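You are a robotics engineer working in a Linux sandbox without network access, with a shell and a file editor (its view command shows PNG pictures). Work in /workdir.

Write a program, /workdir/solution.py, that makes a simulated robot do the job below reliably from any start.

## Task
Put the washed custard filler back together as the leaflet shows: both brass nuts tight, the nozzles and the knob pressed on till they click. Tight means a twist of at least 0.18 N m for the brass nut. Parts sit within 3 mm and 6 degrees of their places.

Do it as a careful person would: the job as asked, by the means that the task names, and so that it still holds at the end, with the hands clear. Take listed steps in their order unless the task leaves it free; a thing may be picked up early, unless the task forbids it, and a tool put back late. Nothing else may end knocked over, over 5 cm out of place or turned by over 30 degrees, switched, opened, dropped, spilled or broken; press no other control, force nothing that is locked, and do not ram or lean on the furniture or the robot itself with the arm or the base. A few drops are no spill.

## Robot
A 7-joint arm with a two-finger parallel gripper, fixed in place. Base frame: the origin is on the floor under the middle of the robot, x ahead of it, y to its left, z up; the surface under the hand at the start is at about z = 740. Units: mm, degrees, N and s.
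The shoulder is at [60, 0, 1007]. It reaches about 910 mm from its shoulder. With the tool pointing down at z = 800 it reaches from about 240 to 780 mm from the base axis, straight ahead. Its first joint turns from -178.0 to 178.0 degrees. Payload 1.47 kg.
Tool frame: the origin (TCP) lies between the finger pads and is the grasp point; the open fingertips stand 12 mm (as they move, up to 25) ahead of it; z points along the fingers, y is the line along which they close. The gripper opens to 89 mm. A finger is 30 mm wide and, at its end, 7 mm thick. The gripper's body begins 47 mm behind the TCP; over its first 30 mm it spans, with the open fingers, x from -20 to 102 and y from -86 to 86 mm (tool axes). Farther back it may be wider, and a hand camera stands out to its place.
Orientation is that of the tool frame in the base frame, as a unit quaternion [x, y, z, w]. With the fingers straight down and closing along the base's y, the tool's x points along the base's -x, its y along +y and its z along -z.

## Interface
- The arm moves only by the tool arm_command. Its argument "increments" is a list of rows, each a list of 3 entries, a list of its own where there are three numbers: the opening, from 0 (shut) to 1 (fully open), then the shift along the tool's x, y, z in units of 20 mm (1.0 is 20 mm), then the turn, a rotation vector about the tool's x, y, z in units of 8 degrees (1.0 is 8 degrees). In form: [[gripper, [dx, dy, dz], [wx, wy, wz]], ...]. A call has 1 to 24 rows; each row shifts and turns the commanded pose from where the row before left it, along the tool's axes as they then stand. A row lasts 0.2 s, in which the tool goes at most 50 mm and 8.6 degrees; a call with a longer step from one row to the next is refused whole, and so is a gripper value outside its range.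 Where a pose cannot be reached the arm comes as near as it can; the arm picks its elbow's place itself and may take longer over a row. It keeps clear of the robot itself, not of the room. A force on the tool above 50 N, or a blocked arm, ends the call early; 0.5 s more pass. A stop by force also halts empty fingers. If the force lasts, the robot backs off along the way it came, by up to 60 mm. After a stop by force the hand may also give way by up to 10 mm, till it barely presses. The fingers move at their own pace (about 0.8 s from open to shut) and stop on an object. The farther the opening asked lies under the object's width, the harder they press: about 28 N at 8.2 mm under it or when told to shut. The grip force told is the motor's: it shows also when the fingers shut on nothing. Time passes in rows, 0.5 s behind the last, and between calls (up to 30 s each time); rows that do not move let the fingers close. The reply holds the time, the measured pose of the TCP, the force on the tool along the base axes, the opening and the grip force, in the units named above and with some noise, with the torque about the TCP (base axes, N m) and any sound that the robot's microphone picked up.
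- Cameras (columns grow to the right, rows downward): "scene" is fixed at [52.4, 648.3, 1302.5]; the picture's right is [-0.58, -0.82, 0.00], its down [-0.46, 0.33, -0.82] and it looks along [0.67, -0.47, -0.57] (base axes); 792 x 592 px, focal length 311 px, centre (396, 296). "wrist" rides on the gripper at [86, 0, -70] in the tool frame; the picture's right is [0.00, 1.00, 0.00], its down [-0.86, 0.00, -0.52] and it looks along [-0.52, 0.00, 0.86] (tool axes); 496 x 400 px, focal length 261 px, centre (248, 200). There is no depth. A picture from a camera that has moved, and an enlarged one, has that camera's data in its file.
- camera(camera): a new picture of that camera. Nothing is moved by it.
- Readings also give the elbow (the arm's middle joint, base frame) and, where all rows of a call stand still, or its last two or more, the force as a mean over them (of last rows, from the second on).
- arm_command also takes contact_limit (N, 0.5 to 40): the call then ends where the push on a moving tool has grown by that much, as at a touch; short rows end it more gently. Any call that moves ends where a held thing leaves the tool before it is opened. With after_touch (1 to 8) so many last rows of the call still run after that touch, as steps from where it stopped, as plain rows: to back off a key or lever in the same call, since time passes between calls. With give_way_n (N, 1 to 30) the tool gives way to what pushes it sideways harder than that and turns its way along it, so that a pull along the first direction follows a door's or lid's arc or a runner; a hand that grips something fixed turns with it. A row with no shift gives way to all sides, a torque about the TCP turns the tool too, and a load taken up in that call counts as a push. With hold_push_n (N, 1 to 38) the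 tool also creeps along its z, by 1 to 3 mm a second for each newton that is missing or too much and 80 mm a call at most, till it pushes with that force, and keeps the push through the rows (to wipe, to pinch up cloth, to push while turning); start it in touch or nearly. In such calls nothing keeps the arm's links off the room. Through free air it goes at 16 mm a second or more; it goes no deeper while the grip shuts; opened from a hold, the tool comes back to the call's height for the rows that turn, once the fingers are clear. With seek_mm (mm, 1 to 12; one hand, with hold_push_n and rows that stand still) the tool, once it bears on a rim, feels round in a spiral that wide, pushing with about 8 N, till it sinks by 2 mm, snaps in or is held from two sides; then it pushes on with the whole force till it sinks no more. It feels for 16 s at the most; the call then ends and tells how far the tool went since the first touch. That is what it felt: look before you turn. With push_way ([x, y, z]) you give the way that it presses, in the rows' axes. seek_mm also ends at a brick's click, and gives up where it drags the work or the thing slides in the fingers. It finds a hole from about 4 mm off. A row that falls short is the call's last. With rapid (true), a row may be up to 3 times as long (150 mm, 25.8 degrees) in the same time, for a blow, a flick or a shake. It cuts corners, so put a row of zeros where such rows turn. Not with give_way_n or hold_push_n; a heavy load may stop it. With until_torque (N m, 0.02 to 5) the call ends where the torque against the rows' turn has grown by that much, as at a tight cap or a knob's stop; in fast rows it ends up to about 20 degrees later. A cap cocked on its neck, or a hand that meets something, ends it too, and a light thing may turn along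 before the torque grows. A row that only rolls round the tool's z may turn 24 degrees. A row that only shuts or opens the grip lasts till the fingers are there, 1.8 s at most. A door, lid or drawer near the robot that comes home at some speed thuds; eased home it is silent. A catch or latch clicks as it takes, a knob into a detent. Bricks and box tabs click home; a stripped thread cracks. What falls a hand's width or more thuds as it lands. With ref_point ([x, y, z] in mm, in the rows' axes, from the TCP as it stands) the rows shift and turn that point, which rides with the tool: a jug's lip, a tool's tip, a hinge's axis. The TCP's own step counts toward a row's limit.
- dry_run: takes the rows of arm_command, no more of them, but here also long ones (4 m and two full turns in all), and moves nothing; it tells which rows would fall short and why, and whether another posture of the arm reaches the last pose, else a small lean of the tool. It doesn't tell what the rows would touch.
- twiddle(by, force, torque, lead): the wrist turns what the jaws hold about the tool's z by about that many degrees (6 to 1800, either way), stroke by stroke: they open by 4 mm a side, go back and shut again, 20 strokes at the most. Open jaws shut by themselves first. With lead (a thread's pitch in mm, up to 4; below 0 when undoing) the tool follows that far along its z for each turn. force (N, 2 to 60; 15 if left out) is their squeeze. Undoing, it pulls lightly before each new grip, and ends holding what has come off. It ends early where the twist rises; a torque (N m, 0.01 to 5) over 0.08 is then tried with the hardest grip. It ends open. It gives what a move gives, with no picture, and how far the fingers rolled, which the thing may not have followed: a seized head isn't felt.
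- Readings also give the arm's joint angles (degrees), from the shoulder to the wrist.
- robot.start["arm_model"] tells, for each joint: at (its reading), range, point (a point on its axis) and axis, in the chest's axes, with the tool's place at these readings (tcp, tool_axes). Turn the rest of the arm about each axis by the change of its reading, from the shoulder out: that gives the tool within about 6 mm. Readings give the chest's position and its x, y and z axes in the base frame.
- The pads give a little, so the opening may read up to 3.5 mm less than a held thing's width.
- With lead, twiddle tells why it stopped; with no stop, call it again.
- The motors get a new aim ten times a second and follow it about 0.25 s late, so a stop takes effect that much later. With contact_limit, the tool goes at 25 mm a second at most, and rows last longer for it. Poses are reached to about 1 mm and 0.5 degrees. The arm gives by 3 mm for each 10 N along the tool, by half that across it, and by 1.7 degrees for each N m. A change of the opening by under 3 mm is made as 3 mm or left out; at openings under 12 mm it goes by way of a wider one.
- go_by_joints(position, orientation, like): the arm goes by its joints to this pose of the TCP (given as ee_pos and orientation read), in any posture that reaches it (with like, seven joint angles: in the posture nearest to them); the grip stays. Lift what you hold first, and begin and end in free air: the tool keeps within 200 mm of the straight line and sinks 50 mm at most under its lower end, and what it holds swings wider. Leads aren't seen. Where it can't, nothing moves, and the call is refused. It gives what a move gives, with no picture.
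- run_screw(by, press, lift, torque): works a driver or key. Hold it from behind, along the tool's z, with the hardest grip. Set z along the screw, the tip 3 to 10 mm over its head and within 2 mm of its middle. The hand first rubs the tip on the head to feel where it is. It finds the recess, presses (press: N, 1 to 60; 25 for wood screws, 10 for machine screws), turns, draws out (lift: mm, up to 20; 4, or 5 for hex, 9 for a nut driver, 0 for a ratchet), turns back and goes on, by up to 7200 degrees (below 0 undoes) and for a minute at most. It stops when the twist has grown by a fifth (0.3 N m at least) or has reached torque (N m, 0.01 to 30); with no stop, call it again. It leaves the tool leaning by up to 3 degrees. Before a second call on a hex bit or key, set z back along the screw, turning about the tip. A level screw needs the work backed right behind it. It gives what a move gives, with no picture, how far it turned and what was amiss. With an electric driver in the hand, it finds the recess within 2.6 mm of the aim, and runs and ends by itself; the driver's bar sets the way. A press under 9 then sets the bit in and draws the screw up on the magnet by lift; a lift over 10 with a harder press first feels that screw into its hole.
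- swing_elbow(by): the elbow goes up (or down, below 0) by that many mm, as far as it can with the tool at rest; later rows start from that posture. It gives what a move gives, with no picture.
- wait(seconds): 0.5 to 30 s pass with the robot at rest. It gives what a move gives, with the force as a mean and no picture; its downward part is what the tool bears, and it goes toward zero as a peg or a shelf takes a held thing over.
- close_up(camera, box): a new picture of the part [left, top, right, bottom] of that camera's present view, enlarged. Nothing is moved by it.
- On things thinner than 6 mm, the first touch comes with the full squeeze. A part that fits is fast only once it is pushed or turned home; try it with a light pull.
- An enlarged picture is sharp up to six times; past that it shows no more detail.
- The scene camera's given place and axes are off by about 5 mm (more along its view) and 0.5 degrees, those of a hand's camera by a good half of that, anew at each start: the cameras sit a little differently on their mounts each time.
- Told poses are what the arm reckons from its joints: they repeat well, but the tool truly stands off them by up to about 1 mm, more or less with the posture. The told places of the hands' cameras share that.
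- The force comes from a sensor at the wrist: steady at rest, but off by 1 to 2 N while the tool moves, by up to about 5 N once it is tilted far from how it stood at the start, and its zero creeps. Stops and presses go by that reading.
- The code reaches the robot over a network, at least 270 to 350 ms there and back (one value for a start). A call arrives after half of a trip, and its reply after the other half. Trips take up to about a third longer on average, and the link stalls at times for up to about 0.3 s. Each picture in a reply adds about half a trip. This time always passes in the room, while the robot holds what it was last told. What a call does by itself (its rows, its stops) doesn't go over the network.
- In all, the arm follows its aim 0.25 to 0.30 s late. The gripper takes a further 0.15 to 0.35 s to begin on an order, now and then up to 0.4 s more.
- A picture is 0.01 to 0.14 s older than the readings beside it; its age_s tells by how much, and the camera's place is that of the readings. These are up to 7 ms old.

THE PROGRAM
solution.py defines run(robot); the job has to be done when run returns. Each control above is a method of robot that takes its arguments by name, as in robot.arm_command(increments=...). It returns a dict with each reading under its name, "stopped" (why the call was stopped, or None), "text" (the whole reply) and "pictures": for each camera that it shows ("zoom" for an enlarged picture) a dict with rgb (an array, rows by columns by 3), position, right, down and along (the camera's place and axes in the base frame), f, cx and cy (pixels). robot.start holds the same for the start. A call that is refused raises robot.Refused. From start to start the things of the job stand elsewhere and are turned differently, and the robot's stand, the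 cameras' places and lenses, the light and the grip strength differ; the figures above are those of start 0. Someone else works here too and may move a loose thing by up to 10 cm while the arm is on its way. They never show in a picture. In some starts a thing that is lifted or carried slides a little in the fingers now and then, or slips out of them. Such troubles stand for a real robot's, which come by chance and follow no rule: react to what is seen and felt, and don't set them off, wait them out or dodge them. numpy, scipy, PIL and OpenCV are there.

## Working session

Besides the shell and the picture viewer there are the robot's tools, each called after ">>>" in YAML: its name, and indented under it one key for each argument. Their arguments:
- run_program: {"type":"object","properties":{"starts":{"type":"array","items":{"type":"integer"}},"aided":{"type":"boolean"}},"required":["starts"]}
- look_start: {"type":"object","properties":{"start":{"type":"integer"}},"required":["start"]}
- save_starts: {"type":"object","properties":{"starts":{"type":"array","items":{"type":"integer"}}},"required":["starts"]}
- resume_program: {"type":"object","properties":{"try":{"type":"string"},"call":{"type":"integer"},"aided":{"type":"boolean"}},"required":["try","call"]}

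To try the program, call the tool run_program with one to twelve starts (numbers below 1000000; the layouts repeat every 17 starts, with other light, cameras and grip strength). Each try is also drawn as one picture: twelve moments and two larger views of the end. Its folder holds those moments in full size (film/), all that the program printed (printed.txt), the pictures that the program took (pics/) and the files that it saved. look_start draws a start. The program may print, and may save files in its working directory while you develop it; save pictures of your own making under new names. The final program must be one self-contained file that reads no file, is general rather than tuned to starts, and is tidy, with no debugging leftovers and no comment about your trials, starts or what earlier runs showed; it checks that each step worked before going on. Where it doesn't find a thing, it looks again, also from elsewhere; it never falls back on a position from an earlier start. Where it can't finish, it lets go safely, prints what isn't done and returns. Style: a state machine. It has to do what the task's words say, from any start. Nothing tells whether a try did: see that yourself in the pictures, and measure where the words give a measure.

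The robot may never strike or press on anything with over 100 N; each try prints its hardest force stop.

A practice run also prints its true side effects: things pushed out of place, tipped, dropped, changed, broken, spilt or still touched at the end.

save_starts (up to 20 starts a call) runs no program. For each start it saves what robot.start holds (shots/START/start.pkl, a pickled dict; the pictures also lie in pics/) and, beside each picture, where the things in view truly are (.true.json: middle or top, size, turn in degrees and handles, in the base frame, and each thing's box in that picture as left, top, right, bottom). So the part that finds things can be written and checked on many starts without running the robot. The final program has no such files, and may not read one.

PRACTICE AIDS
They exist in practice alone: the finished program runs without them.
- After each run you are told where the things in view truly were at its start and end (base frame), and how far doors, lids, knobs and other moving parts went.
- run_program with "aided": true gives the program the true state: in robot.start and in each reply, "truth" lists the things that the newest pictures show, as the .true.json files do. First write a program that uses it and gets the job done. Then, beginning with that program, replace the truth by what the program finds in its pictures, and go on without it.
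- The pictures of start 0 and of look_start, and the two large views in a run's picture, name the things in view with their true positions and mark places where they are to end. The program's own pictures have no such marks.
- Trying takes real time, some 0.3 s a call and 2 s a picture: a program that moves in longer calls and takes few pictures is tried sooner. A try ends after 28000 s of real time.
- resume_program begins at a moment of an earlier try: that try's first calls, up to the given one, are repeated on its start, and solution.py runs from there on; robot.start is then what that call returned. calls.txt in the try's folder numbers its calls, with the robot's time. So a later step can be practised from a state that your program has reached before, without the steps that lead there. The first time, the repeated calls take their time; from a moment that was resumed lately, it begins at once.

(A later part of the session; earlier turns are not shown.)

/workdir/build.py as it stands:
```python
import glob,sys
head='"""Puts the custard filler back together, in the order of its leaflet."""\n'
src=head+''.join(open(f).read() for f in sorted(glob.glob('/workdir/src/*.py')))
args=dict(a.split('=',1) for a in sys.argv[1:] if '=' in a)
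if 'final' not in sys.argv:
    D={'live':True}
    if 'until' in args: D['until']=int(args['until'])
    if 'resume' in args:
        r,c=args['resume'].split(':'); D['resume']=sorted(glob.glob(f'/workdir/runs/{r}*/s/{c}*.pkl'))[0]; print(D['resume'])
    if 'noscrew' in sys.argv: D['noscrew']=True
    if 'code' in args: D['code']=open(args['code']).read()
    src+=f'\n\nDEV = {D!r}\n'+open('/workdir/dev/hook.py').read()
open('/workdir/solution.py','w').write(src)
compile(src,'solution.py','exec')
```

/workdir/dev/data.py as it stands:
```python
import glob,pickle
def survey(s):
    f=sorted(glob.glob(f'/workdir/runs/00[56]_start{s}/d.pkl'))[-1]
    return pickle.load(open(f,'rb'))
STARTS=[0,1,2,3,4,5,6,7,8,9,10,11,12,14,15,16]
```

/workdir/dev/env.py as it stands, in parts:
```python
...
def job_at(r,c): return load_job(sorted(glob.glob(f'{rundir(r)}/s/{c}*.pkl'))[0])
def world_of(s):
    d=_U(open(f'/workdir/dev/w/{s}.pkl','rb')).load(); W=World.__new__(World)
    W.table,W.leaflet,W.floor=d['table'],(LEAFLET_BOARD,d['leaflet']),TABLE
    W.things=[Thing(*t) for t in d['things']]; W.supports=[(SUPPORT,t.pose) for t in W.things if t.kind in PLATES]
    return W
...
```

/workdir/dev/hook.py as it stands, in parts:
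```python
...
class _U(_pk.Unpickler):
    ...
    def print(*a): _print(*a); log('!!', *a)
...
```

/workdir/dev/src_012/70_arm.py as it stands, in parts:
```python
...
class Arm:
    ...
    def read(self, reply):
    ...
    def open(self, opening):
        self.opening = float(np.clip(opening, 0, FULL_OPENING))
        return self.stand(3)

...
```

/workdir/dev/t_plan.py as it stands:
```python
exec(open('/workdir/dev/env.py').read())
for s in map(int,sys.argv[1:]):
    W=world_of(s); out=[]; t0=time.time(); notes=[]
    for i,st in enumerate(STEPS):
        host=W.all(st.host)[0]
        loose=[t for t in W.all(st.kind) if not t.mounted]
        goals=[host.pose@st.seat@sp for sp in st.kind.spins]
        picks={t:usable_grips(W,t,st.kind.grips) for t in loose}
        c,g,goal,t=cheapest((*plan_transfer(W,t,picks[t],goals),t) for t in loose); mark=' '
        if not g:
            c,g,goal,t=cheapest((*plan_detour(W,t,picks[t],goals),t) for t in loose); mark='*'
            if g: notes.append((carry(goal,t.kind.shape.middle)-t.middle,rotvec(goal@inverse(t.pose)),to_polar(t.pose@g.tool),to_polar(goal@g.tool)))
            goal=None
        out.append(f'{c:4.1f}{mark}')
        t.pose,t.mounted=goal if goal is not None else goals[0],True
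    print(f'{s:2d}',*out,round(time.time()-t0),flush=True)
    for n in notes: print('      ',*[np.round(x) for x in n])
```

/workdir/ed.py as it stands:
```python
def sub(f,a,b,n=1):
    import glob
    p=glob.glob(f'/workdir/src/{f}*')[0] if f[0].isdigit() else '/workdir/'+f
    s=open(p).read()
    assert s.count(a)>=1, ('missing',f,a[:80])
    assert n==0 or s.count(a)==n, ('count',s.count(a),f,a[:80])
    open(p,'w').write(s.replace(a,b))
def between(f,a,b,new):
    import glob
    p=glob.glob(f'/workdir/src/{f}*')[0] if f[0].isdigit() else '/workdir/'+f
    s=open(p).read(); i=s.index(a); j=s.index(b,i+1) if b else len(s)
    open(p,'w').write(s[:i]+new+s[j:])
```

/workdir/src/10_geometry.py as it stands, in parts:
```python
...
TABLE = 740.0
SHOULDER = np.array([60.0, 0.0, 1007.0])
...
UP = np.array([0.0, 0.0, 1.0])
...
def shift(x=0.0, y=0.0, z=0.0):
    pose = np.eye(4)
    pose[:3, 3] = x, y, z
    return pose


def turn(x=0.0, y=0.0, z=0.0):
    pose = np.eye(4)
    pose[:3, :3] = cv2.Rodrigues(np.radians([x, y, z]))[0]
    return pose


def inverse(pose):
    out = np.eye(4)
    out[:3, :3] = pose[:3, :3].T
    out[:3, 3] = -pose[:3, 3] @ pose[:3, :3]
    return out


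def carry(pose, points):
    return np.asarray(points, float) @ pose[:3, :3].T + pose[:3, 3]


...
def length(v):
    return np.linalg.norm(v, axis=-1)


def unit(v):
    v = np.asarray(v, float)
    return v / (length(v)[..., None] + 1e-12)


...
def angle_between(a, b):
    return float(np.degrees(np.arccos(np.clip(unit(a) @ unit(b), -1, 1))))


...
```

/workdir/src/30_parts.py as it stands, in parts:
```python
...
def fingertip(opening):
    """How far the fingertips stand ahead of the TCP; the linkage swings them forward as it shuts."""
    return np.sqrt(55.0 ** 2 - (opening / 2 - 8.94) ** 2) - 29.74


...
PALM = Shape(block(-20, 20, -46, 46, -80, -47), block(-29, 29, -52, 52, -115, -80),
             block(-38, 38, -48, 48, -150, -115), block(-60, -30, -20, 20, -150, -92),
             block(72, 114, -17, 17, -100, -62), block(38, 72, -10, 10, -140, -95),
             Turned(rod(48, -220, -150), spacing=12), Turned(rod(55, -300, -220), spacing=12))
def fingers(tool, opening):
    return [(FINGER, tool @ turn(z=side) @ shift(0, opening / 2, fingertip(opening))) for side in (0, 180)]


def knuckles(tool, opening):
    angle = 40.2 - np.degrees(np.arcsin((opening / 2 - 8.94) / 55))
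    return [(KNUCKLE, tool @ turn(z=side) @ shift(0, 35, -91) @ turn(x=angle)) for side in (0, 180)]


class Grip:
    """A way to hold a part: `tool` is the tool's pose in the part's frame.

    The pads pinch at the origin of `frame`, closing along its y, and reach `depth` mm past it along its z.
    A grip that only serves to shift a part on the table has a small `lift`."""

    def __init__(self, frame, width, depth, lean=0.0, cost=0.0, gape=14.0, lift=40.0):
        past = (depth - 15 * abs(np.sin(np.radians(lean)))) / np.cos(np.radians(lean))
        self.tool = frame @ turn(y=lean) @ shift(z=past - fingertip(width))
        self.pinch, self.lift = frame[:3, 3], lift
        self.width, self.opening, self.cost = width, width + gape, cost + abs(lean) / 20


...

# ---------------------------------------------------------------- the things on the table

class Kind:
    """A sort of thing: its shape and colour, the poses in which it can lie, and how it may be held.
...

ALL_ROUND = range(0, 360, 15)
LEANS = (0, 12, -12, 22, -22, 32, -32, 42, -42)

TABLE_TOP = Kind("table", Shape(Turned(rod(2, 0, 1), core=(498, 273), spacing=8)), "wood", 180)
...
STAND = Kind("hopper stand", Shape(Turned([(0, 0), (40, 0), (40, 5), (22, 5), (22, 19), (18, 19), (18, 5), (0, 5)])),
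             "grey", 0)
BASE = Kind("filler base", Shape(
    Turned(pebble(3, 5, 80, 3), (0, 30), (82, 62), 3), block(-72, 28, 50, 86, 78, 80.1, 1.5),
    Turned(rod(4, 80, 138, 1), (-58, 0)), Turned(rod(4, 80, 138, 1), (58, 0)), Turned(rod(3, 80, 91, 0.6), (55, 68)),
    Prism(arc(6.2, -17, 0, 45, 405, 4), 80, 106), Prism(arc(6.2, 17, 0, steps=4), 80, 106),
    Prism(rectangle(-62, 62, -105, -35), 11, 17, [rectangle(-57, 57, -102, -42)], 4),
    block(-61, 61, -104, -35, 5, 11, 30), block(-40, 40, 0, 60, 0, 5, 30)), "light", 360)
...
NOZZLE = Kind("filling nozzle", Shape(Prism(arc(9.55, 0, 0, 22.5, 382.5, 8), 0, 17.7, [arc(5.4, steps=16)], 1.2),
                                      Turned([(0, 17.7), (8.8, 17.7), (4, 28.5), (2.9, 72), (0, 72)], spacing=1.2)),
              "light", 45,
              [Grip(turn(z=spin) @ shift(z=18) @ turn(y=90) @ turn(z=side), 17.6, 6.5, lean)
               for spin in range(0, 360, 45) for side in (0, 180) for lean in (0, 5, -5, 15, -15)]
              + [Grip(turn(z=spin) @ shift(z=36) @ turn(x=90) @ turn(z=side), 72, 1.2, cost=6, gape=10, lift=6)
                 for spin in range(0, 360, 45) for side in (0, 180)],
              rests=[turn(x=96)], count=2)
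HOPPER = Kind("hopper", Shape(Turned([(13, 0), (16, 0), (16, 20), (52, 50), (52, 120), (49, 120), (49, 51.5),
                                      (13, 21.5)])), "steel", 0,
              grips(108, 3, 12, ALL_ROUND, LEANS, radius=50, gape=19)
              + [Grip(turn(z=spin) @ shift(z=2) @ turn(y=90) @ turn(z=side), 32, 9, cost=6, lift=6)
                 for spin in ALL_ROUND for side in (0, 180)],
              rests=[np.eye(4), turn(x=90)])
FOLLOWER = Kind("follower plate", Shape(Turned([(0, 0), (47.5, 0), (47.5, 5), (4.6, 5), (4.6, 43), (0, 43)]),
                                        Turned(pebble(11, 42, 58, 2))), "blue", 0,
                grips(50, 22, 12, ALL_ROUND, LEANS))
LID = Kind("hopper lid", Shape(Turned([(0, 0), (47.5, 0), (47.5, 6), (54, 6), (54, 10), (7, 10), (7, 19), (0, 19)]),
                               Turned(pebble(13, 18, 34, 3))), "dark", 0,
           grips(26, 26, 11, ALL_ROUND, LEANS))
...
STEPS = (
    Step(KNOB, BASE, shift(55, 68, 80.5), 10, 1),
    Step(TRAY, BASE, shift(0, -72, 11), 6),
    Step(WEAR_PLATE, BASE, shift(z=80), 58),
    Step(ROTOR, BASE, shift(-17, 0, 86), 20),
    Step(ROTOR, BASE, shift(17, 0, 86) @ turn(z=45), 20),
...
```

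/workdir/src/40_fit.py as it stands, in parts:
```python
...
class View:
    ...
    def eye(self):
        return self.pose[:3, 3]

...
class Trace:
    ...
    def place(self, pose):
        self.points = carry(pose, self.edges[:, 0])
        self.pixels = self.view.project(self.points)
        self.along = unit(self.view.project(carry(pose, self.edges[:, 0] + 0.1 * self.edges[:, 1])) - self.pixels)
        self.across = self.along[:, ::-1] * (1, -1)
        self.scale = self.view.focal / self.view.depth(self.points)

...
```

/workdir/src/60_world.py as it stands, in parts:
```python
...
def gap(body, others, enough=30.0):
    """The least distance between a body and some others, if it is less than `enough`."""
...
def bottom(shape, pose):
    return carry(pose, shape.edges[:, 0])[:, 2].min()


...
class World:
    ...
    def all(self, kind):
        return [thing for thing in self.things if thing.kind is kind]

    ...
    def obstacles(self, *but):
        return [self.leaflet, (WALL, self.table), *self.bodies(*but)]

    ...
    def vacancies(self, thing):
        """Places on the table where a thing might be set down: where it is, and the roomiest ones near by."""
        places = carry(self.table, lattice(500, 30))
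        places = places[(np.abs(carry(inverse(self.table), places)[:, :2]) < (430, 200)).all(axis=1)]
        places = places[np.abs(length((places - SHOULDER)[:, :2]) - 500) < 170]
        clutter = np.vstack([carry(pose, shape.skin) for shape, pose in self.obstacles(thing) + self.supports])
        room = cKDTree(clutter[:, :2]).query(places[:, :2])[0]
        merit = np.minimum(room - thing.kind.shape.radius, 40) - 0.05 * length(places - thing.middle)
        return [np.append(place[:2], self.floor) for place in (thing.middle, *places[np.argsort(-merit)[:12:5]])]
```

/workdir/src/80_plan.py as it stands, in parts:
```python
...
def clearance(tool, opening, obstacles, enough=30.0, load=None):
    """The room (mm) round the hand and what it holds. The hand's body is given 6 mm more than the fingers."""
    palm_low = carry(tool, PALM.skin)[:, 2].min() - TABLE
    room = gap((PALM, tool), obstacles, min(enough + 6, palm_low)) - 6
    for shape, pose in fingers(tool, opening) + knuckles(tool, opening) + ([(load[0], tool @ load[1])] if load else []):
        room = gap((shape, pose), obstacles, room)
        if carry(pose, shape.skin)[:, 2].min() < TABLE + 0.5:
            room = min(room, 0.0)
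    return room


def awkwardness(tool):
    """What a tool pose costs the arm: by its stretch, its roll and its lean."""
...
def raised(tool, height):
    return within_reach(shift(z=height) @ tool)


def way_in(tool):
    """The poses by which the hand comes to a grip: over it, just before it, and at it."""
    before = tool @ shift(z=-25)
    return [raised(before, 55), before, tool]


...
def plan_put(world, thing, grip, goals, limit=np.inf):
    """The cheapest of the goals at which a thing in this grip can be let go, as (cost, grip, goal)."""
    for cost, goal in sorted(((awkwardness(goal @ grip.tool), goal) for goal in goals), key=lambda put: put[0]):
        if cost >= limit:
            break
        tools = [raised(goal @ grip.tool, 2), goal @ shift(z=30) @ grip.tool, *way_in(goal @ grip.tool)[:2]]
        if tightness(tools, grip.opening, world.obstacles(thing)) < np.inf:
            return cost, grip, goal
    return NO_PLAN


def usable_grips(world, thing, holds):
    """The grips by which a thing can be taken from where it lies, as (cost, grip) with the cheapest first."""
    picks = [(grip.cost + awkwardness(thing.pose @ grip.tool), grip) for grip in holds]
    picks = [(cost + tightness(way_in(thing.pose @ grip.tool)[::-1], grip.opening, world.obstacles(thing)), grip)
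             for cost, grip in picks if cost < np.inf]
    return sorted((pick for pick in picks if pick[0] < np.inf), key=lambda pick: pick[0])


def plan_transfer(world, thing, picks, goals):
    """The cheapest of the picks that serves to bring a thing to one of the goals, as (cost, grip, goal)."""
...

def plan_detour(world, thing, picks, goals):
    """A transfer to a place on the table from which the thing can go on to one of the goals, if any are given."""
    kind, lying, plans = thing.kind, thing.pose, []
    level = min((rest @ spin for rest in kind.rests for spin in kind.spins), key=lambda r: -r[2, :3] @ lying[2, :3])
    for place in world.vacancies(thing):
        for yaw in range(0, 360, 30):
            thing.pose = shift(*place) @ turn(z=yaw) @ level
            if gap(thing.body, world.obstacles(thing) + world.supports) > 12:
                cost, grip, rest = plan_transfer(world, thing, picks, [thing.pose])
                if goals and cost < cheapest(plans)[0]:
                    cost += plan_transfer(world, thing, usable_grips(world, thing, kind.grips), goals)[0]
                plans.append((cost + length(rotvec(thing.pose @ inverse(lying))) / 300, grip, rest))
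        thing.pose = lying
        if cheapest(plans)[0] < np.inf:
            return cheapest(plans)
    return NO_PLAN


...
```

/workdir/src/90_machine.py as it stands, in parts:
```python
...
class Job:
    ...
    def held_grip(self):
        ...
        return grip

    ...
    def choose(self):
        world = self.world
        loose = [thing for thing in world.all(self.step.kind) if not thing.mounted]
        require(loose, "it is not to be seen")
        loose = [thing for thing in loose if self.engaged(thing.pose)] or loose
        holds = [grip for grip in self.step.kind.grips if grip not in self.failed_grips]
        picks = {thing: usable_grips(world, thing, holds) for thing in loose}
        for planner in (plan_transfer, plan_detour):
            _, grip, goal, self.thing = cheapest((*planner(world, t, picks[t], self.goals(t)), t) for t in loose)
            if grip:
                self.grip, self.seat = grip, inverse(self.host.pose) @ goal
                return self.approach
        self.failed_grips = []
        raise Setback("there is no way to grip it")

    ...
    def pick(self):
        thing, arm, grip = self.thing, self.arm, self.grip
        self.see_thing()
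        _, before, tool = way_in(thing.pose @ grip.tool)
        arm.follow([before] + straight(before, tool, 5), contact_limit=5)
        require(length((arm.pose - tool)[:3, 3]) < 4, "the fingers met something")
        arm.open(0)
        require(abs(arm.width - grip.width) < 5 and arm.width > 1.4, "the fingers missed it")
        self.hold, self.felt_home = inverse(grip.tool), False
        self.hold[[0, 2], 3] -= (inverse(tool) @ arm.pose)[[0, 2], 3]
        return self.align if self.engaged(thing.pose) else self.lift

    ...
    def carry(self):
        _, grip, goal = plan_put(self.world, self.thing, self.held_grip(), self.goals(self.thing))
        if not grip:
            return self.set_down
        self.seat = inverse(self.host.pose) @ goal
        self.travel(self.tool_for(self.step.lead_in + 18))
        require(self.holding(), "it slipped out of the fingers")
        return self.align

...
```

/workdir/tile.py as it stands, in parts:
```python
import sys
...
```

```bash
cd /workdir && cat > /tmp/e.py <<'E'
from ed import *
sub('30','''    A grip that only serves to shift a part on the table has a small `lift`."""

    def __init__(self, frame, width, depth, lean=0.0, cost=0.0, gape=14.0, lift=40.0):''','''    The hand may `lean` in the pads' plane, or `cant` out of it if the part rolls round to meet them.
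    A grip that only serves to shift a part on the table has a small `lift`."""

    def __init__(self, frame, width, depth, lean=0.0, cant=0.0, cost=0.0, gape=14.0, lift=40.0):''')
sub('30','''        self.tool = frame @ turn(y=lean) @ shift(z=past - fingertip(width))
''','''        offset = turn(y=lean) @ shift(z=past - fingertip(width))
        self.tool, self.hold = frame @ turn(x=cant) @ offset, inverse(frame @ offset)
''')
sub('30',"cost + abs(lean) / 20","cost + abs(lean) / 20 + abs(cant) / 4")
sub('30',"\n\n# ---------------------------------------------------------------- the things on the table",'''

def side_grips(height, width, depth, spins, leans=(0,), rolls=(0, 180), **options):
    """Grips on a part that lies on its side; at a roll of 90 the pads close along its axis."""
    return [Grip(turn(z=spin) @ shift(z=height) @ turn(y=90) @ turn(z=roll), width, depth, lean, **options)
            for spin in spins for roll in rolls for lean in leans]


# ---------------------------------------------------------------- the things on the table''')
between('30','''              "light", 45,''','''              rests=[turn(x=96)]''','''              "light", 45,
              side_grips(18, 17.6, 6.5, FLATS, (0, 5, -5, 15, -15))
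              + [grip for cant, depth in ((12, 4.5), (-12, 4.5), (18, 2.6), (-18, 2.6))
                 for grip in side_grips(18, 17.6, depth, FLATS, (5, -5), cant=cant, gape=10)]
              + side_grips(36, 72, 1.2, FLATS, rolls=(90, 270), cost=6, gape=10, lift=6),
''')
between('30','''              + [Grip(turn(z=spin) @ shift(z=2)''','''              rests=[np.eye(4), turn(x=90)]''','''              + side_grips(2, 32, 9, ALL_ROUND, cost=6, lift=6),
''')
sub('30',"ALL_ROUND = range(0, 360, 15)\n","ALL_ROUND = range(0, 360, 15)\nFLATS = range(0, 360, 45)\n")
sub('90',"= inverse(grip.tool), False","= grip.hold.copy(), False")
sub('60',"        return [np.append(place[:2], self.floor) for place in (thing.middle, *places[np.argsort(-merit)[:12:5]])]",
'''        inward = unit((SHOULDER - thing.middle) * (1, 1, 0))
        near = [thing.middle + distance * inward for distance in (0, 40, 80)] * (bottom(*thing.body) < self.floor + 10)
        return [np.append(place[:2], self.floor) for place in (*near, *places[np.argsort(-merit)[:12:5]])]''')
sub('60',"    return carry(pose, shape.edges[:, 0])[:, 2].min()","    return float(carry(pose, shape.edges[:, 0])[:, 2].min())")
E
PYTHONPATH=. python3 /tmp/e.py && python3 dev/t_plan.py 1 6 8 10; cat > dev/t_mc.py <<'E'
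exec(open('/workdir/dev/env.py').read())
import collections
rng=np.random.default_rng(0); R=collections.defaultdict(lambda:[0,0,0])
for s in map(int,sys.argv[1:]):
    W=world_of(s)
    for i,st in enumerate(STEPS):
        host=W.all(st.host)[0]
        t=[t for t in W.all(st.kind) if not t.mounted][0]
        goals=[host.pose@st.seat@sp for sp in st.kind.spins]; p0=t.pose; n=0
        for _ in range(40):
            t.pose=turn(z=rng.uniform(0,360))@shift(rng.uniform(20,100)); t.pose=shift(*t.pose[:3,3])@p0
            if (np.abs(carry(inverse(W.table),t.skin)[:,:2])>(495,270)).any() or gap(t.body,W.obstacles(t))<5: continue
            picks=usable_grips(W,t,st.kind.grips)
            k=0 if plan_transfer(W,t,picks,goals)[1] else 1 if picks and plan_detour(W,t,picks,goals)[1] else 2
            R[st.kind.name][k]+=1; n+=1
            if k==2: print(s,st.kind.name,len(picks),'r%.0f'%length((t.middle-SHOULDER)[:2]),[(o.kind.name[:6],round(gap(t.body,[o.body],60))) for o in W.things if o is not t and not o.mounted and gap(t.body,[o.body],60)<35],'leaf %.0f'%gap(t.body,[W.leaflet],99),flush=True)
            if n==4: break
        t.pose,t.mounted=goals[0],True
print(dict(R))
E
python3 dev/t_mc.py 0 1 2 3 4 5 6 7 > /tmp/s1.txt 2>&1 & python3 dev/t_mc.py 8 9 10 11 12 14 15 16; wait; cat /tmp/s1.txt
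```

```text
 1  0.1   0.6   0.7   0.1   0.7   1.3   0.6   0.1   0.0   0.0   0.8   4.5   0.0   0.0   0.0  7
 6  0.6   0.4   0.7   0.1   0.7   0.6   0.6   0.1   0.0   0.9   1.4   inf*  1.2   0.7   0.0  7
 8  0.0   0.5   0.6   0.2   0.9   0.6   0.6   0.1   0.3   0.7   1.9   2.1  15.1*  0.6   0.0  8
       [-36. -18.  -0.] [  0.   0. -84.] [ 26. 708. 807.  15.  -1.  -2.] [ 31. 721. 807.  -0. -15. -91.]
10  0.0   1.4   0.4   0.1   0.5   0.7   0.5   1.4   0.0   0.0   0.0   4.0   0.0   0.0   0.0  8
8 hopper 0 r807 [] leaf 99
8 hopper 0 r818 [] leaf 99
8 hopper 0 r786 [] leaf 99
9 lobe rotor 0 r614 [('pump h', 8)] leaf 21
9 lobe rotor 0 r628 [('pump h', 9)] leaf 26
9 lobe rotor 0 r634 [('pump h', 10)] leaf 26
9 pump gasket 0 r556 [('pump c', 13)] leaf 99
9 pump gasket 0 r595 [('pump c', 5)] leaf 99
9 filling nozzle 0 r541 [('hopper', 7)] leaf 99
10 lobe rotor 0 r350 [('filler', 6)] leaf 99
10 filling nozzle 2 r409 [('filler', 27)] leaf 99
12 dose knob 0 r517 [('filler', 32)] leaf 99
15 filling nozzle 2 r406 [('fillin', 7)] leaf 99
15 filling nozzle 2 r490 [('filler', 27), ('hopper', 23)] leaf 99
16 pump gasket 0 r635 [('pump c', 11)] leaf 99
16 brass nut 0 r441 [('filler', 8)] leaf 99
{'dose knob': [31, 0, 1], 'drip tray': [29, 0, 0], 'wear plate': [32, 0, 0], 'lobe rotor': [60, 0, 4], 'pump housing': [32, 0, 0], 'pump gasket': [29, 0, 3], 'pump cover': [29, 0, 0], 'brass nut': [63, 0, 1], 'filling nozzle': [58, 2, 4], 'hopper': [24, 5, 3], 'follower plate': [32, 0, 0], 'hopper lid': [32, 0, 0]}
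0 pump gasket 0 r585 [('pump c', 9)] leaf 99
3 lobe rotor 0 r517 [('pump h', 13)] leaf 99
5 filling nozzle 0 r480 [('fillin', 5)] leaf 99
6 filling nozzle 4 r521 [('filler', 32), ('hopper', 28), ('fillin', 29)] leaf 99
7 filling nozzle 0 r546 [('filler', 16), ('fillin', 13)] leaf 99
{'dose knob': [32, 0, 0], 'drip tray': [32, 0, 0], 'wear plate': [32, 0, 0], 'lobe rotor': [63, 0, 1], 'pump housing': [32, 0, 0], 'pump gasket': [31, 0, 1], 'pump cover': [32, 0, 0], 'brass nut': [64, 0, 0], 'filling nozzle': [55, 6, 3], 'hopper': [32, 0, 0], 'follower plate': [31, 1, 0], 'hopper lid': [30, 0, 0]}
```

```bash
cd /workdir && cat > /tmp/e.py <<'E'
from ed import *
sub('80',"        tools = [raised(goal @ grip.tool, 2), goal @ shift(z=30) @ grip.tool, *way_in(goal @ grip.tool)[:2]]",
"        tool = goal @ grip.tool\n        tools = [raised(tool, 2), raised(goal @ shift(z=30) @ grip.tool, 5), *way_in(tool)[:2]]")
E
PYTHONPATH=. python3 /tmp/e.py; cat > /tmp/t.py <<'E'
exec(open('/workdir/dev/env.py').read())
for W in (world_of(6),job_at('011_start6','32_choose').world):
  b=W.all(BASE)[0]
  W.things=[t for t in W.things if t.kind in (BASE,NOZZLE,HOPPER,FOLLOWER,LID,STAND)]
  t=min(W.all(NOZZLE),key=lambda t:length(t.middle-b.middle)); t.pose[2,3]+=740-bottom(*t.body); b.pose[2,3]=740
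  print('in base',carry(inverse(b.pose)@t.pose,[(0,0,0),(0,0,72)]).round().tolist())
  for g in NOZZLE.grips:
        tool=t.pose@g.tool
        if angle_between(tool[:3,2],-UP)<20 and 3<g.cost<6 and awkwardness(tool)<1:
            o=W.obstacles(t)
            print('   c',g.cost,'awk %.1f'%awkwardness(tool),'palm %.0f'%gap((PALM,tool),o),'fing',[round(gap(f,o)) for f in fingers(tool,g.opening)],[round(bottom(*f),1) for f in fingers(tool,g.opening)],'kn',[round(gap(f,o)) for f in knuckles(tool,g.opening)],'clear %.1f'%clearance(tool,g.opening,o))
E
python3 /tmp/t.py
```

```text
in base [[-110.0, 44.0, 10.0], [-133.0, 112.0, 3.0]]
   c 3.25 awk 0.4 palm 7 fing [30, -2] [738.9, 746.1] kn [30, -3] clear -2.6
   c 3.25 awk 0.5 palm 5 fing [30, -3] [741.3, 748.4] kn [30, -5] clear -4.6
   c 3.25 awk 0.1 palm -12 fing [29, -5] [746.3, 739.1] kn [30, -9] clear -18.3
   c 3.25 awk 0.2 palm -11 fing [29, -3] [748.4, 741.3] kn [30, -7] clear -17.0
   c 4.75 awk 0.7 palm 11 fing [30, 2] [741.1, 751.7] kn [30, 2] clear 1.8
   c 4.75 awk 0.3 palm -13 fing [26, -3] [751.7, 741.0] kn [30, -8] clear -18.8
in base [[-112.0, 39.0, 11.0], [-137.0, 106.0, 4.0]]
   c 3.25 awk 0.4 palm 9 fing [30, 0] [738.9, 746.1] kn [30, -1] clear -0.6
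   c 3.25 awk 0.5 palm 6 fing [30, -3] [741.3, 748.4] kn [30, -3] clear -3.0
   c 3.25 awk 0.1 palm -13 fing [30, -3] [746.3, 739.1] kn [30, -8] clear -18.8
   c 3.25 awk 0.2 palm -11 fing [29, -3] [748.4, 741.3] kn [30, -5] clear -16.8
   c 4.75 awk 0.7 palm 13 fing [30, 3] [741.1, 751.7] kn [30, 4] clear 3.2
   c 4.75 awk 0.3 palm -12 fing [26, -3] [751.7, 741.0] kn [30, -6] clear -18.1
```

```bash
cd /workdir && cat > /tmp/e.py <<'E'
from ed import *
sub('80',"< TABLE + 0.5:","< TABLE:")
sub('30',"              + side_grips(36, 72,","              + side_grips(48, 7.5, 5, FLATS, (5, -5), cost=5, gape=10, lift=6)\n              + side_grips(36, 72,")
sub('80',"def plan_detour(",'''def plan_direct(world, thing, picks, goals):
    return plan_transfer(world, thing, [(cost, grip) for cost, grip in picks if grip.carries], goals)


def plan_detour(''')
sub('80',"cost += plan_transfer(world, thing, usable","cost += plan_direct(world, thing, usable")
sub('90',"(plan_transfer, plan_detour)","(plan_direct, plan_detour)")
sub('90',"plan_put(self.world, self.thing, self.held_grip(), self.goals(self.thing))","plan_direct(self.world, self.thing, [(0, self.held_grip())], self.goals(self.thing))")
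sub('30',"lift=6)","carries=False)",0)
sub('30',"lift=40.0)","carries=True)")
sub('30',"self.pinch, self.lift = frame[:3, 3], lift","self.pinch, self.carries, self.lift = frame[:3, 3], carries, 40.0 if carries else 6.0")
sub('30',"A grip that only serves to shift a part on the table has a small `lift`.","Unless it `carries`, the grip only serves to shift a part on the table.")
E
PYTHONPATH=. python3 /tmp/e.py; python3 dev/t_plan.py 6 16 && python3 build.py noscrew
```

```text
 6  0.6   0.4   0.7   0.1   0.7   0.6   0.6   0.1   0.0   0.9   1.4  12.0*  1.2   0.7   0.0  10
       [-77. -23.  -0.] [  0.  -0. -33.] [ 17. 473. 772.  13.  12.  48.] [ 16. 394. 772.  18.   4.  16.]
16  0.0   0.5   0.5   0.1   0.5   0.7   0.5   0.0   0.0   0.0   0.0   0.0  10.1*  0.0   0.0  9
       [0. 0. 0.] [   0.   -0. -127.] [ 37. 591. 807.  -0.   0.  30.] [  45.  654.  808.   -0.    0. -105.]
```

>>> run_program:
  starts: [23,25,26,32]

```text
start 23: the program crashed; ended at 0 s after 0 calls; force stops 0; side effects: none; picture: runs/013_start23/film.png
truly, at the start (base frame, mm): custard filler base middle [473.0, 276.0, 809.0], turned 134.0 degrees; wear plate middle [138.0, 484.0, 756.0], turned -46.0 degrees; pump gasket middle [203.0, 546.0, 755.0], turned -46.0 degrees; pump cover middle [197.0, 678.0, 759.0], turned -48.0 degrees; pump housing middle [362.0, 458.0, 752.0], turned -65.0 degrees; lobe rotor middle [246.0, 372.0, 751.0], turned 70.0 degrees; lobe rotor middle [309.0, 326.0, 751.0], turned 76.0 degrees; hopper middle [777.0, 307.0, 800.0], turned 52.0 degrees; follower plate middle [650.0, 395.0, 769.0], turned -135.0 degrees; hopper lid middle [703.0, -60.0, 757.0], turned 120.0 degrees; drip tray middle [582.0, 21.0, 750.0], turned 31.0 degrees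; brass nut middle [320.0, 225.0, 747.0], turned 11.0 degrees; filling nozzle middle [502.0, 132.0, 747.0], turned -26.0 degrees; brass nut middle [187.0, 348.0, 747.0], turned -141.0 degrees; filling nozzle middle [576.0, 112.0, 747.0], turned -49.0 degrees; dose knob middle [362.0, 164.0, 749.0], turned -138.0 degrees
truly, at the end (base frame, mm): custard filler base middle [473.0, 276.0, 809.0], turned 134.0 degrees; wear plate middle [138.0, 484.0, 756.0], turned -46.0 degrees; pump gasket middle [203.0, 546.0, 755.0], turned -46.0 degrees; pump cover middle [197.0, 678.0, 759.0], turned -48.0 degrees; pump housing middle [362.0, 458.0, 752.0], turned -65.0 degrees; lobe rotor middle [246.0, 372.0, 751.0], turned 70.0 degrees; lobe rotor middle [309.0, 326.0, 751.0], turned 76.0 degrees; hopper middle [777.0, 307.0, 800.0], turned 52.0 degrees; follower plate middle [650.0, 395.0, 769.0], turned -135.0 degrees; hopper lid middle [703.0, -60.0, 757.0], turned 120.0 degrees; drip tray middle [582.0, 21.0, 750.0], turned 31.0 degrees; brass nut middle [320.0, 225.0, 747.0], turned 11.0 degrees; filling nozzle middle [502.0, 132.0, 747.0], turned -26.0 degrees; brass nut middle [187.0, 348.0, 747.0], turned -141.0 degrees; filling nozzle middle [576.0, 112.0, 747.0], turned -49.0 degrees; dose knob middle [362.0, 164.0, 749.0], turned -138.0 degrees
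Traceback (most recent call last):
  File "solution.py", line 1713, in run
    log(f"== {name} step {done} {job.steps[0].kind.name if job.steps else ''} call {_S['calls']} t{_S['clock']} real {_time.time() - t0:.0f} cpu {_time.process_time():.0f} {extra}")
    ~~~^^^^^^^^^^^^^^^^^^^^^^^^^^^^^^^^^^^^^^^^^^^^^^^^^^^^^^^^^^^^^^^^^^^^^^^^^^^^^^^^^^^^^^^^^^^^^^^^^^^^^^^^^^^^^^^^^^^^^^^^^^^^^^^^^^^^^^^^^^^^^^^^^^^^^^^^^^^^^^^^^^^^^^^^^^^^^^
  File "solution.py", line 1617, in log
    print(*a, file=_LOG)
    ~~~~~^^^^^^^^^^^^^^^
TypeError: print() got an unexpected keyword argument 'file'

During handling of the above exception, another exception occurred:

Traceback (most recent call last):
  File "solution.py", line 1719, in run
    log(_tb.format_exc()); print(_tb.format_exc()[-600:])
    ~~~^^^^^^^^^^^^^^^^^^
  File "solution.py", line 1617, in log
    print(*a, file=_LOG)
    ~~~~~^^^^^^^^^^^^^^^
TypeError: print() got an unexpected keyword argument 'file'

start 25: the program crashed; ended at 0 s after 0 calls; force stops 0; side effects: none; picture: runs/013_start25/film.png
truly, at the start (base frame, mm): custard filler base middle [409.0, 350.0, 809.0], turned 141.0 degrees; wear plate middle [49.0, 527.0, 756.0], turned -39.0 degrees; pump gasket middle [105.0, 597.0, 755.0], turned -39.0 degrees; pump cover middle [162.0, 667.0, 765.0], turned -39.0 degrees; pump housing middle [293.0, 528.0, 752.0], turned -59.0 degrees; lobe rotor middle [248.0, 391.0, 751.0], turned 110.0 degrees; lobe rotor middle [174.0, 477.0, 751.0], turned -17.0 degrees; hopper middle [745.0, 339.0, 791.0], turned 114.0 degrees; follower plate middle [770.0, 164.0, 769.0], turned 13.0 degrees; hopper lid middle [584.0, 22.0, 757.0], turned 133.0 degrees; drip tray middle [502.0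, 101.0, 750.0], turned 55.0 degrees; brass nut middle [340.0, 203.0, 747.0], turned -45.0 degrees; filling nozzle middle [419.0, 170.0, 747.0], turned -32.0 degrees; brass nut middle [228.0, 309.0, 747.0], turned -63.0 degrees; filling nozzle middle [473.0, 159.0, 747.0], turned -45.0 degrees; dose knob middle [574.0, 440.0, 749.0], turned 66.0 degrees
truly, at the end (base frame, mm): custard filler base middle [409.0, 350.0, 809.0], turned 141.0 degrees; wear plate middle [49.0, 527.0, 756.0], turned -39.0 degrees; pump gasket middle [105.0, 597.0, 755.0], turned -39.0 degrees; pump cover middle [162.0, 667.0, 765.0], turned -39.0 degrees; pump housing middle [293.0, 528.0, 752.0], turned -59.0 degrees; lobe rotor middle [248.0, 391.0, 751.0], turned 110.0 degrees; lobe rotor middle [174.0, 477.0, 751.0], turned -17.0 degrees; hopper middle [745.0, 339.0, 791.0], turned 114.0 degrees; follower plate middle [770.0, 164.0, 769.0], turned 13.0 degrees; hopper lid middle [584.0, 22.0, 757.0], turned 133.0 degrees; drip tray middle [502.0, 101.0, 750.0], turned 55.0 degrees; brass nut middle [340.0, 203.0, 747.0], turned -45.0 degrees; filling nozzle middle [419.0, 170.0, 747.0], turned -32.0 degrees; brass nut middle [228.0, 309.0, 747.0], turned -63.0 degrees; filling nozzle middle [473.0, 159.0, 747.0], turned -45.0 degrees; dose knob middle [574.0, 440.0, 749.0], turned 66.0 degrees
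Traceback (most recent call last):
  File "solution.py", line 1713, in run
    log(f"== {name} step {done} {job.steps[0].kind.name if job.steps else ''} call {_S['calls']} t{_S['clock']} real {_time.time() - t0:.0f} cpu {_time.process_time():.0f} {extra}")
    ~~~^^^^^^^^^^^^^^^^^^^^^^^^^^^^^^^^^^^^^^^^^^^^^^^^^^^^^^^^^^^^^^^^^^^^^^^^^^^^^^^^^^^^^^^^^^^^^^^^^^^^^^^^^^^^^^^^^^^^^^^^^^^^^^^^^^^^^^^^^^^^^^^^^^^^^^^^^^^^^^^^^^^^^^^^^^^^^^
  File "solution.py", line 1617, in log
    print(*a, file=_LOG)
    ~~~~~^^^^^^^^^^^^^^^
TypeError: print() got an unexpected keyword argument 'file'

During handling of the above exception, another exception occurred:

Traceback (most recent call last):
  File "solution.py", line 1719, in run
    log(_tb.format_exc()); print(_tb.format_exc()[-600:])
    ~~~^^^^^^^^^^^^^^^^^^
  File "solution.py", line 1617, in log
    print(*a, file=_LOG)
    ~~~~~^^^^^^^^^^^^^^^
TypeError: print() got an unexpected keyword argument 'file'

start 26: the program crashed; ended at 0 s after 0 calls; force stops 0; side effects: none; picture: runs/013_start26/film.png
truly, at the start (base frame, mm): custard filler base middle [458.0, 340.0, 809.0], turned -48.0 degrees; wear plate middle [82.0, 494.0, 756.0], turned -45.0 degrees; pump gasket middle [145.0, 558.0, 755.0], turned -45.0 degrees; pump cover middle [209.0, 621.0, 765.0], turned -45.0 degrees; pump housing middle [333.0, 483.0, 752.0], turned -41.0 degrees; lobe rotor middle [392.0, 534.0, 751.0], turned -45.0 degrees; lobe rotor middle [302.0, 373.0, 751.0], turned -113.0 degrees; hopper middle [666.0, 105.0, 792.0], turned 10.0 degrees; follower plate middle [771.0, 109.0, 769.0], turned 32.0 degrees; hopper lid middle [647.0, -24.0, 757.0], turned -140.0 degrees; drip tray middle [555.0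, 52.0, 750.0], turned 43.0 degrees; brass nut middle [225.0, 320.0, 747.0], turned -162.0 degrees; filling nozzle middle [467.0, 138.0, 747.0], turned -43.0 degrees; brass nut middle [309.0, 285.0, 747.0], turned -106.0 degrees; filling nozzle middle [508.0, 100.0, 747.0], turned -53.0 degrees; dose knob middle [325.0, 219.0, 749.0], turned 18.0 degrees
truly, at the end (base frame, mm): custard filler base middle [458.0, 340.0, 809.0], turned -48.0 degrees; wear plate middle [82.0, 494.0, 756.0], turned -45.0 degrees; pump gasket middle [145.0, 558.0, 755.0], turned -45.0 degrees; pump cover middle [209.0, 621.0, 765.0], turned -45.0 degrees; pump housing middle [333.0, 483.0, 752.0], turned -41.0 degrees; lobe rotor middle [392.0, 534.0, 751.0], turned -45.0 degrees; lobe rotor middle [302.0, 373.0, 751.0], turned -113.0 degrees; hopper middle [666.0, 105.0, 792.0], turned 10.0 degrees; follower plate middle [771.0, 109.0, 769.0], turned 32.0 degrees; hopper lid middle [647.0, -24.0, 757.0], turned -140.0 degrees; drip tray middle [555.0, 52.0, 750.0], turned 43.0 degrees; brass nut middle [225.0, 320.0, 747.0], turned -162.0 degrees; filling nozzle middle [467.0, 138.0, 747.0], turned -43.0 degrees; brass nut middle [309.0, 285.0, 747.0], turned -106.0 degrees; filling nozzle middle [508.0, 100.0, 747.0], turned -53.0 degrees; dose knob middle [325.0, 219.0, 749.0], turned 18.0 degrees
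Traceback (most recent call last):
  File "solution.py", line 1713, in run
    log(f"== {name} step {done} {job.steps[0].kind.name if job.steps else ''} call {_S['calls']} t{_S['clock']} real {_time.time() - t0:.0f} cpu {_time.process_time():.0f} {extra}")
    ~~~^^^^^^^^^^^^^^^^^^^^^^^^^^^^^^^^^^^^^^^^^^^^^^^^^^^^^^^^^^^^^^^^^^^^^^^^^^^^^^^^^^^^^^^^^^^^^^^^^^^^^^^^^^^^^^^^^^^^^^^^^^^^^^^^^^^^^^^^^^^^^^^^^^^^^^^^^^^^^^^^^^^^^^^^^^^^^^
  File "solution.py", line 1617, in log
    print(*a, file=_LOG)
    ~~~~~^^^^^^^^^^^^^^^
TypeError: print() got an unexpected keyword argument 'file'

During handling of the above exception, another exception occurred:

Traceback (most recent call last):
  File "solution.py", line 1719, in run
    log(_tb.format_exc()); print(_tb.format_exc()[-600:])
    ~~~^^^^^^^^^^^^^^^^^^
  File "solution.py", line 1617, in log
    print(*a, file=_LOG)
    ~~~~~^^^^^^^^^^^^^^^
TypeError: print() got an unexpected keyword argument 'file'

start 32: the program crashed; ended at 0 s after 0 calls; force stops 0; side effects: none; picture: runs/013_start32/film.png
truly, at the start (base frame, mm): custard filler base middle [403.0, 303.0, 809.0], turned -43.0 degrees; wear plate middle [65.0, 490.0, 756.0], turned -46.0 degrees; pump gasket middle [130.0, 552.0, 755.0], turned -46.0 degrees; pump cover middle [195.0, 614.0, 765.0], turned -46.0 degrees; pump housing middle [296.0, 465.0, 752.0], turned -47.0 degrees; lobe rotor middle [260.0, 207.0, 751.0], turned -151.0 degrees; lobe rotor middle [213.0, 279.0, 751.0], turned 174.0 degrees; hopper middle [685.0, 310.0, 800.0], turned 133.0 degrees; follower plate middle [780.0, 90.0, 769.0], turned 108.0 degrees; hopper lid middle [616.0, -66.0, 757.0], turned -8.0 degrees; drip tray middle [528.0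, 65.0, 750.0], turned 50.0 degrees; brass nut middle [157.0, 317.0, 747.0], turned 73.0 degrees; filling nozzle middle [450.0, 146.0, 747.0], turned -49.0 degrees; brass nut middle [193.0, 389.0, 747.0], turned 149.0 degrees; filling nozzle middle [446.0, 67.0, 747.0], turned -45.0 degrees; dose knob middle [254.0, 342.0, 749.0], turned -110.0 degrees
truly, at the end (base frame, mm): custard filler base middle [403.0, 303.0, 809.0], turned -43.0 degrees; wear plate middle [65.0, 490.0, 756.0], turned -46.0 degrees; pump gasket middle [130.0, 552.0, 755.0], turned -46.0 degrees; pump cover middle [195.0, 614.0, 765.0], turned -46.0 degrees; pump housing middle [296.0, 465.0, 752.0], turned -47.0 degrees; lobe rotor middle [260.0, 207.0, 751.0], turned -151.0 degrees; lobe rotor middle [213.0, 279.0, 751.0], turned 174.0 degrees; hopper middle [685.0, 310.0, 800.0], turned 133.0 degrees; follower plate middle [780.0, 90.0, 769.0], turned 108.0 degrees; hopper lid middle [616.0, -66.0, 757.0], turned -8.0 degrees; drip tray middle [528.0, 65.0, 750.0], turned 50.0 degrees; brass nut middle [157.0, 317.0, 747.0], turned 73.0 degrees; filling nozzle middle [450.0, 146.0, 747.0], turned -49.0 degrees; brass nut middle [193.0, 389.0, 747.0], turned 149.0 degrees; filling nozzle middle [446.0, 67.0, 747.0], turned -45.0 degrees; dose knob middle [254.0, 342.0, 749.0], turned -110.0 degrees
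Traceback (most recent call last):
  File "solution.py", line 1713, in run
    log(f"== {name} step {done} {job.steps[0].kind.name if job.steps else ''} call {_S['calls']} t{_S['clock']} real {_time.time() - t0:.0f} cpu {_time.process_time():.0f} {extra}")
    ~~~^^^^^^^^^^^^^^^^^^^^^^^^^^^^^^^^^^^^^^^^^^^^^^^^^^^^^^^^^^^^^^^^^^^^^^^^^^^^^^^^^^^^^^^^^^^^^^^^^^^^^^^^^^^^^^^^^^^^^^^^^^^^^^^^^^^^^^^^^^^^^^^^^^^^^^^^^^^^^^^^^^^^^^^^^^^^^^
  File "solution.py", line 1617, in log
    print(*a, file=_LOG)
    ~~~~~^^^^^^^^^^^^^^^
TypeError: print() got an unexpected keyword argument 'file'

During handling of the above exception, another exception occurred:

Traceback (most recent call last):
  File "solution.py", line 1719, in run
    log(_tb.format_exc()); print(_tb.format_exc()[-600:])
    ~~~^^^^^^^^^^^^^^^^^^
  File "solution.py", line 1617, in log
    print(*a, file=_LOG)
    ~~~~~^^^^^^^^^^^^^^^
TypeError: print() got an unexpected keyword argument 'file'
```

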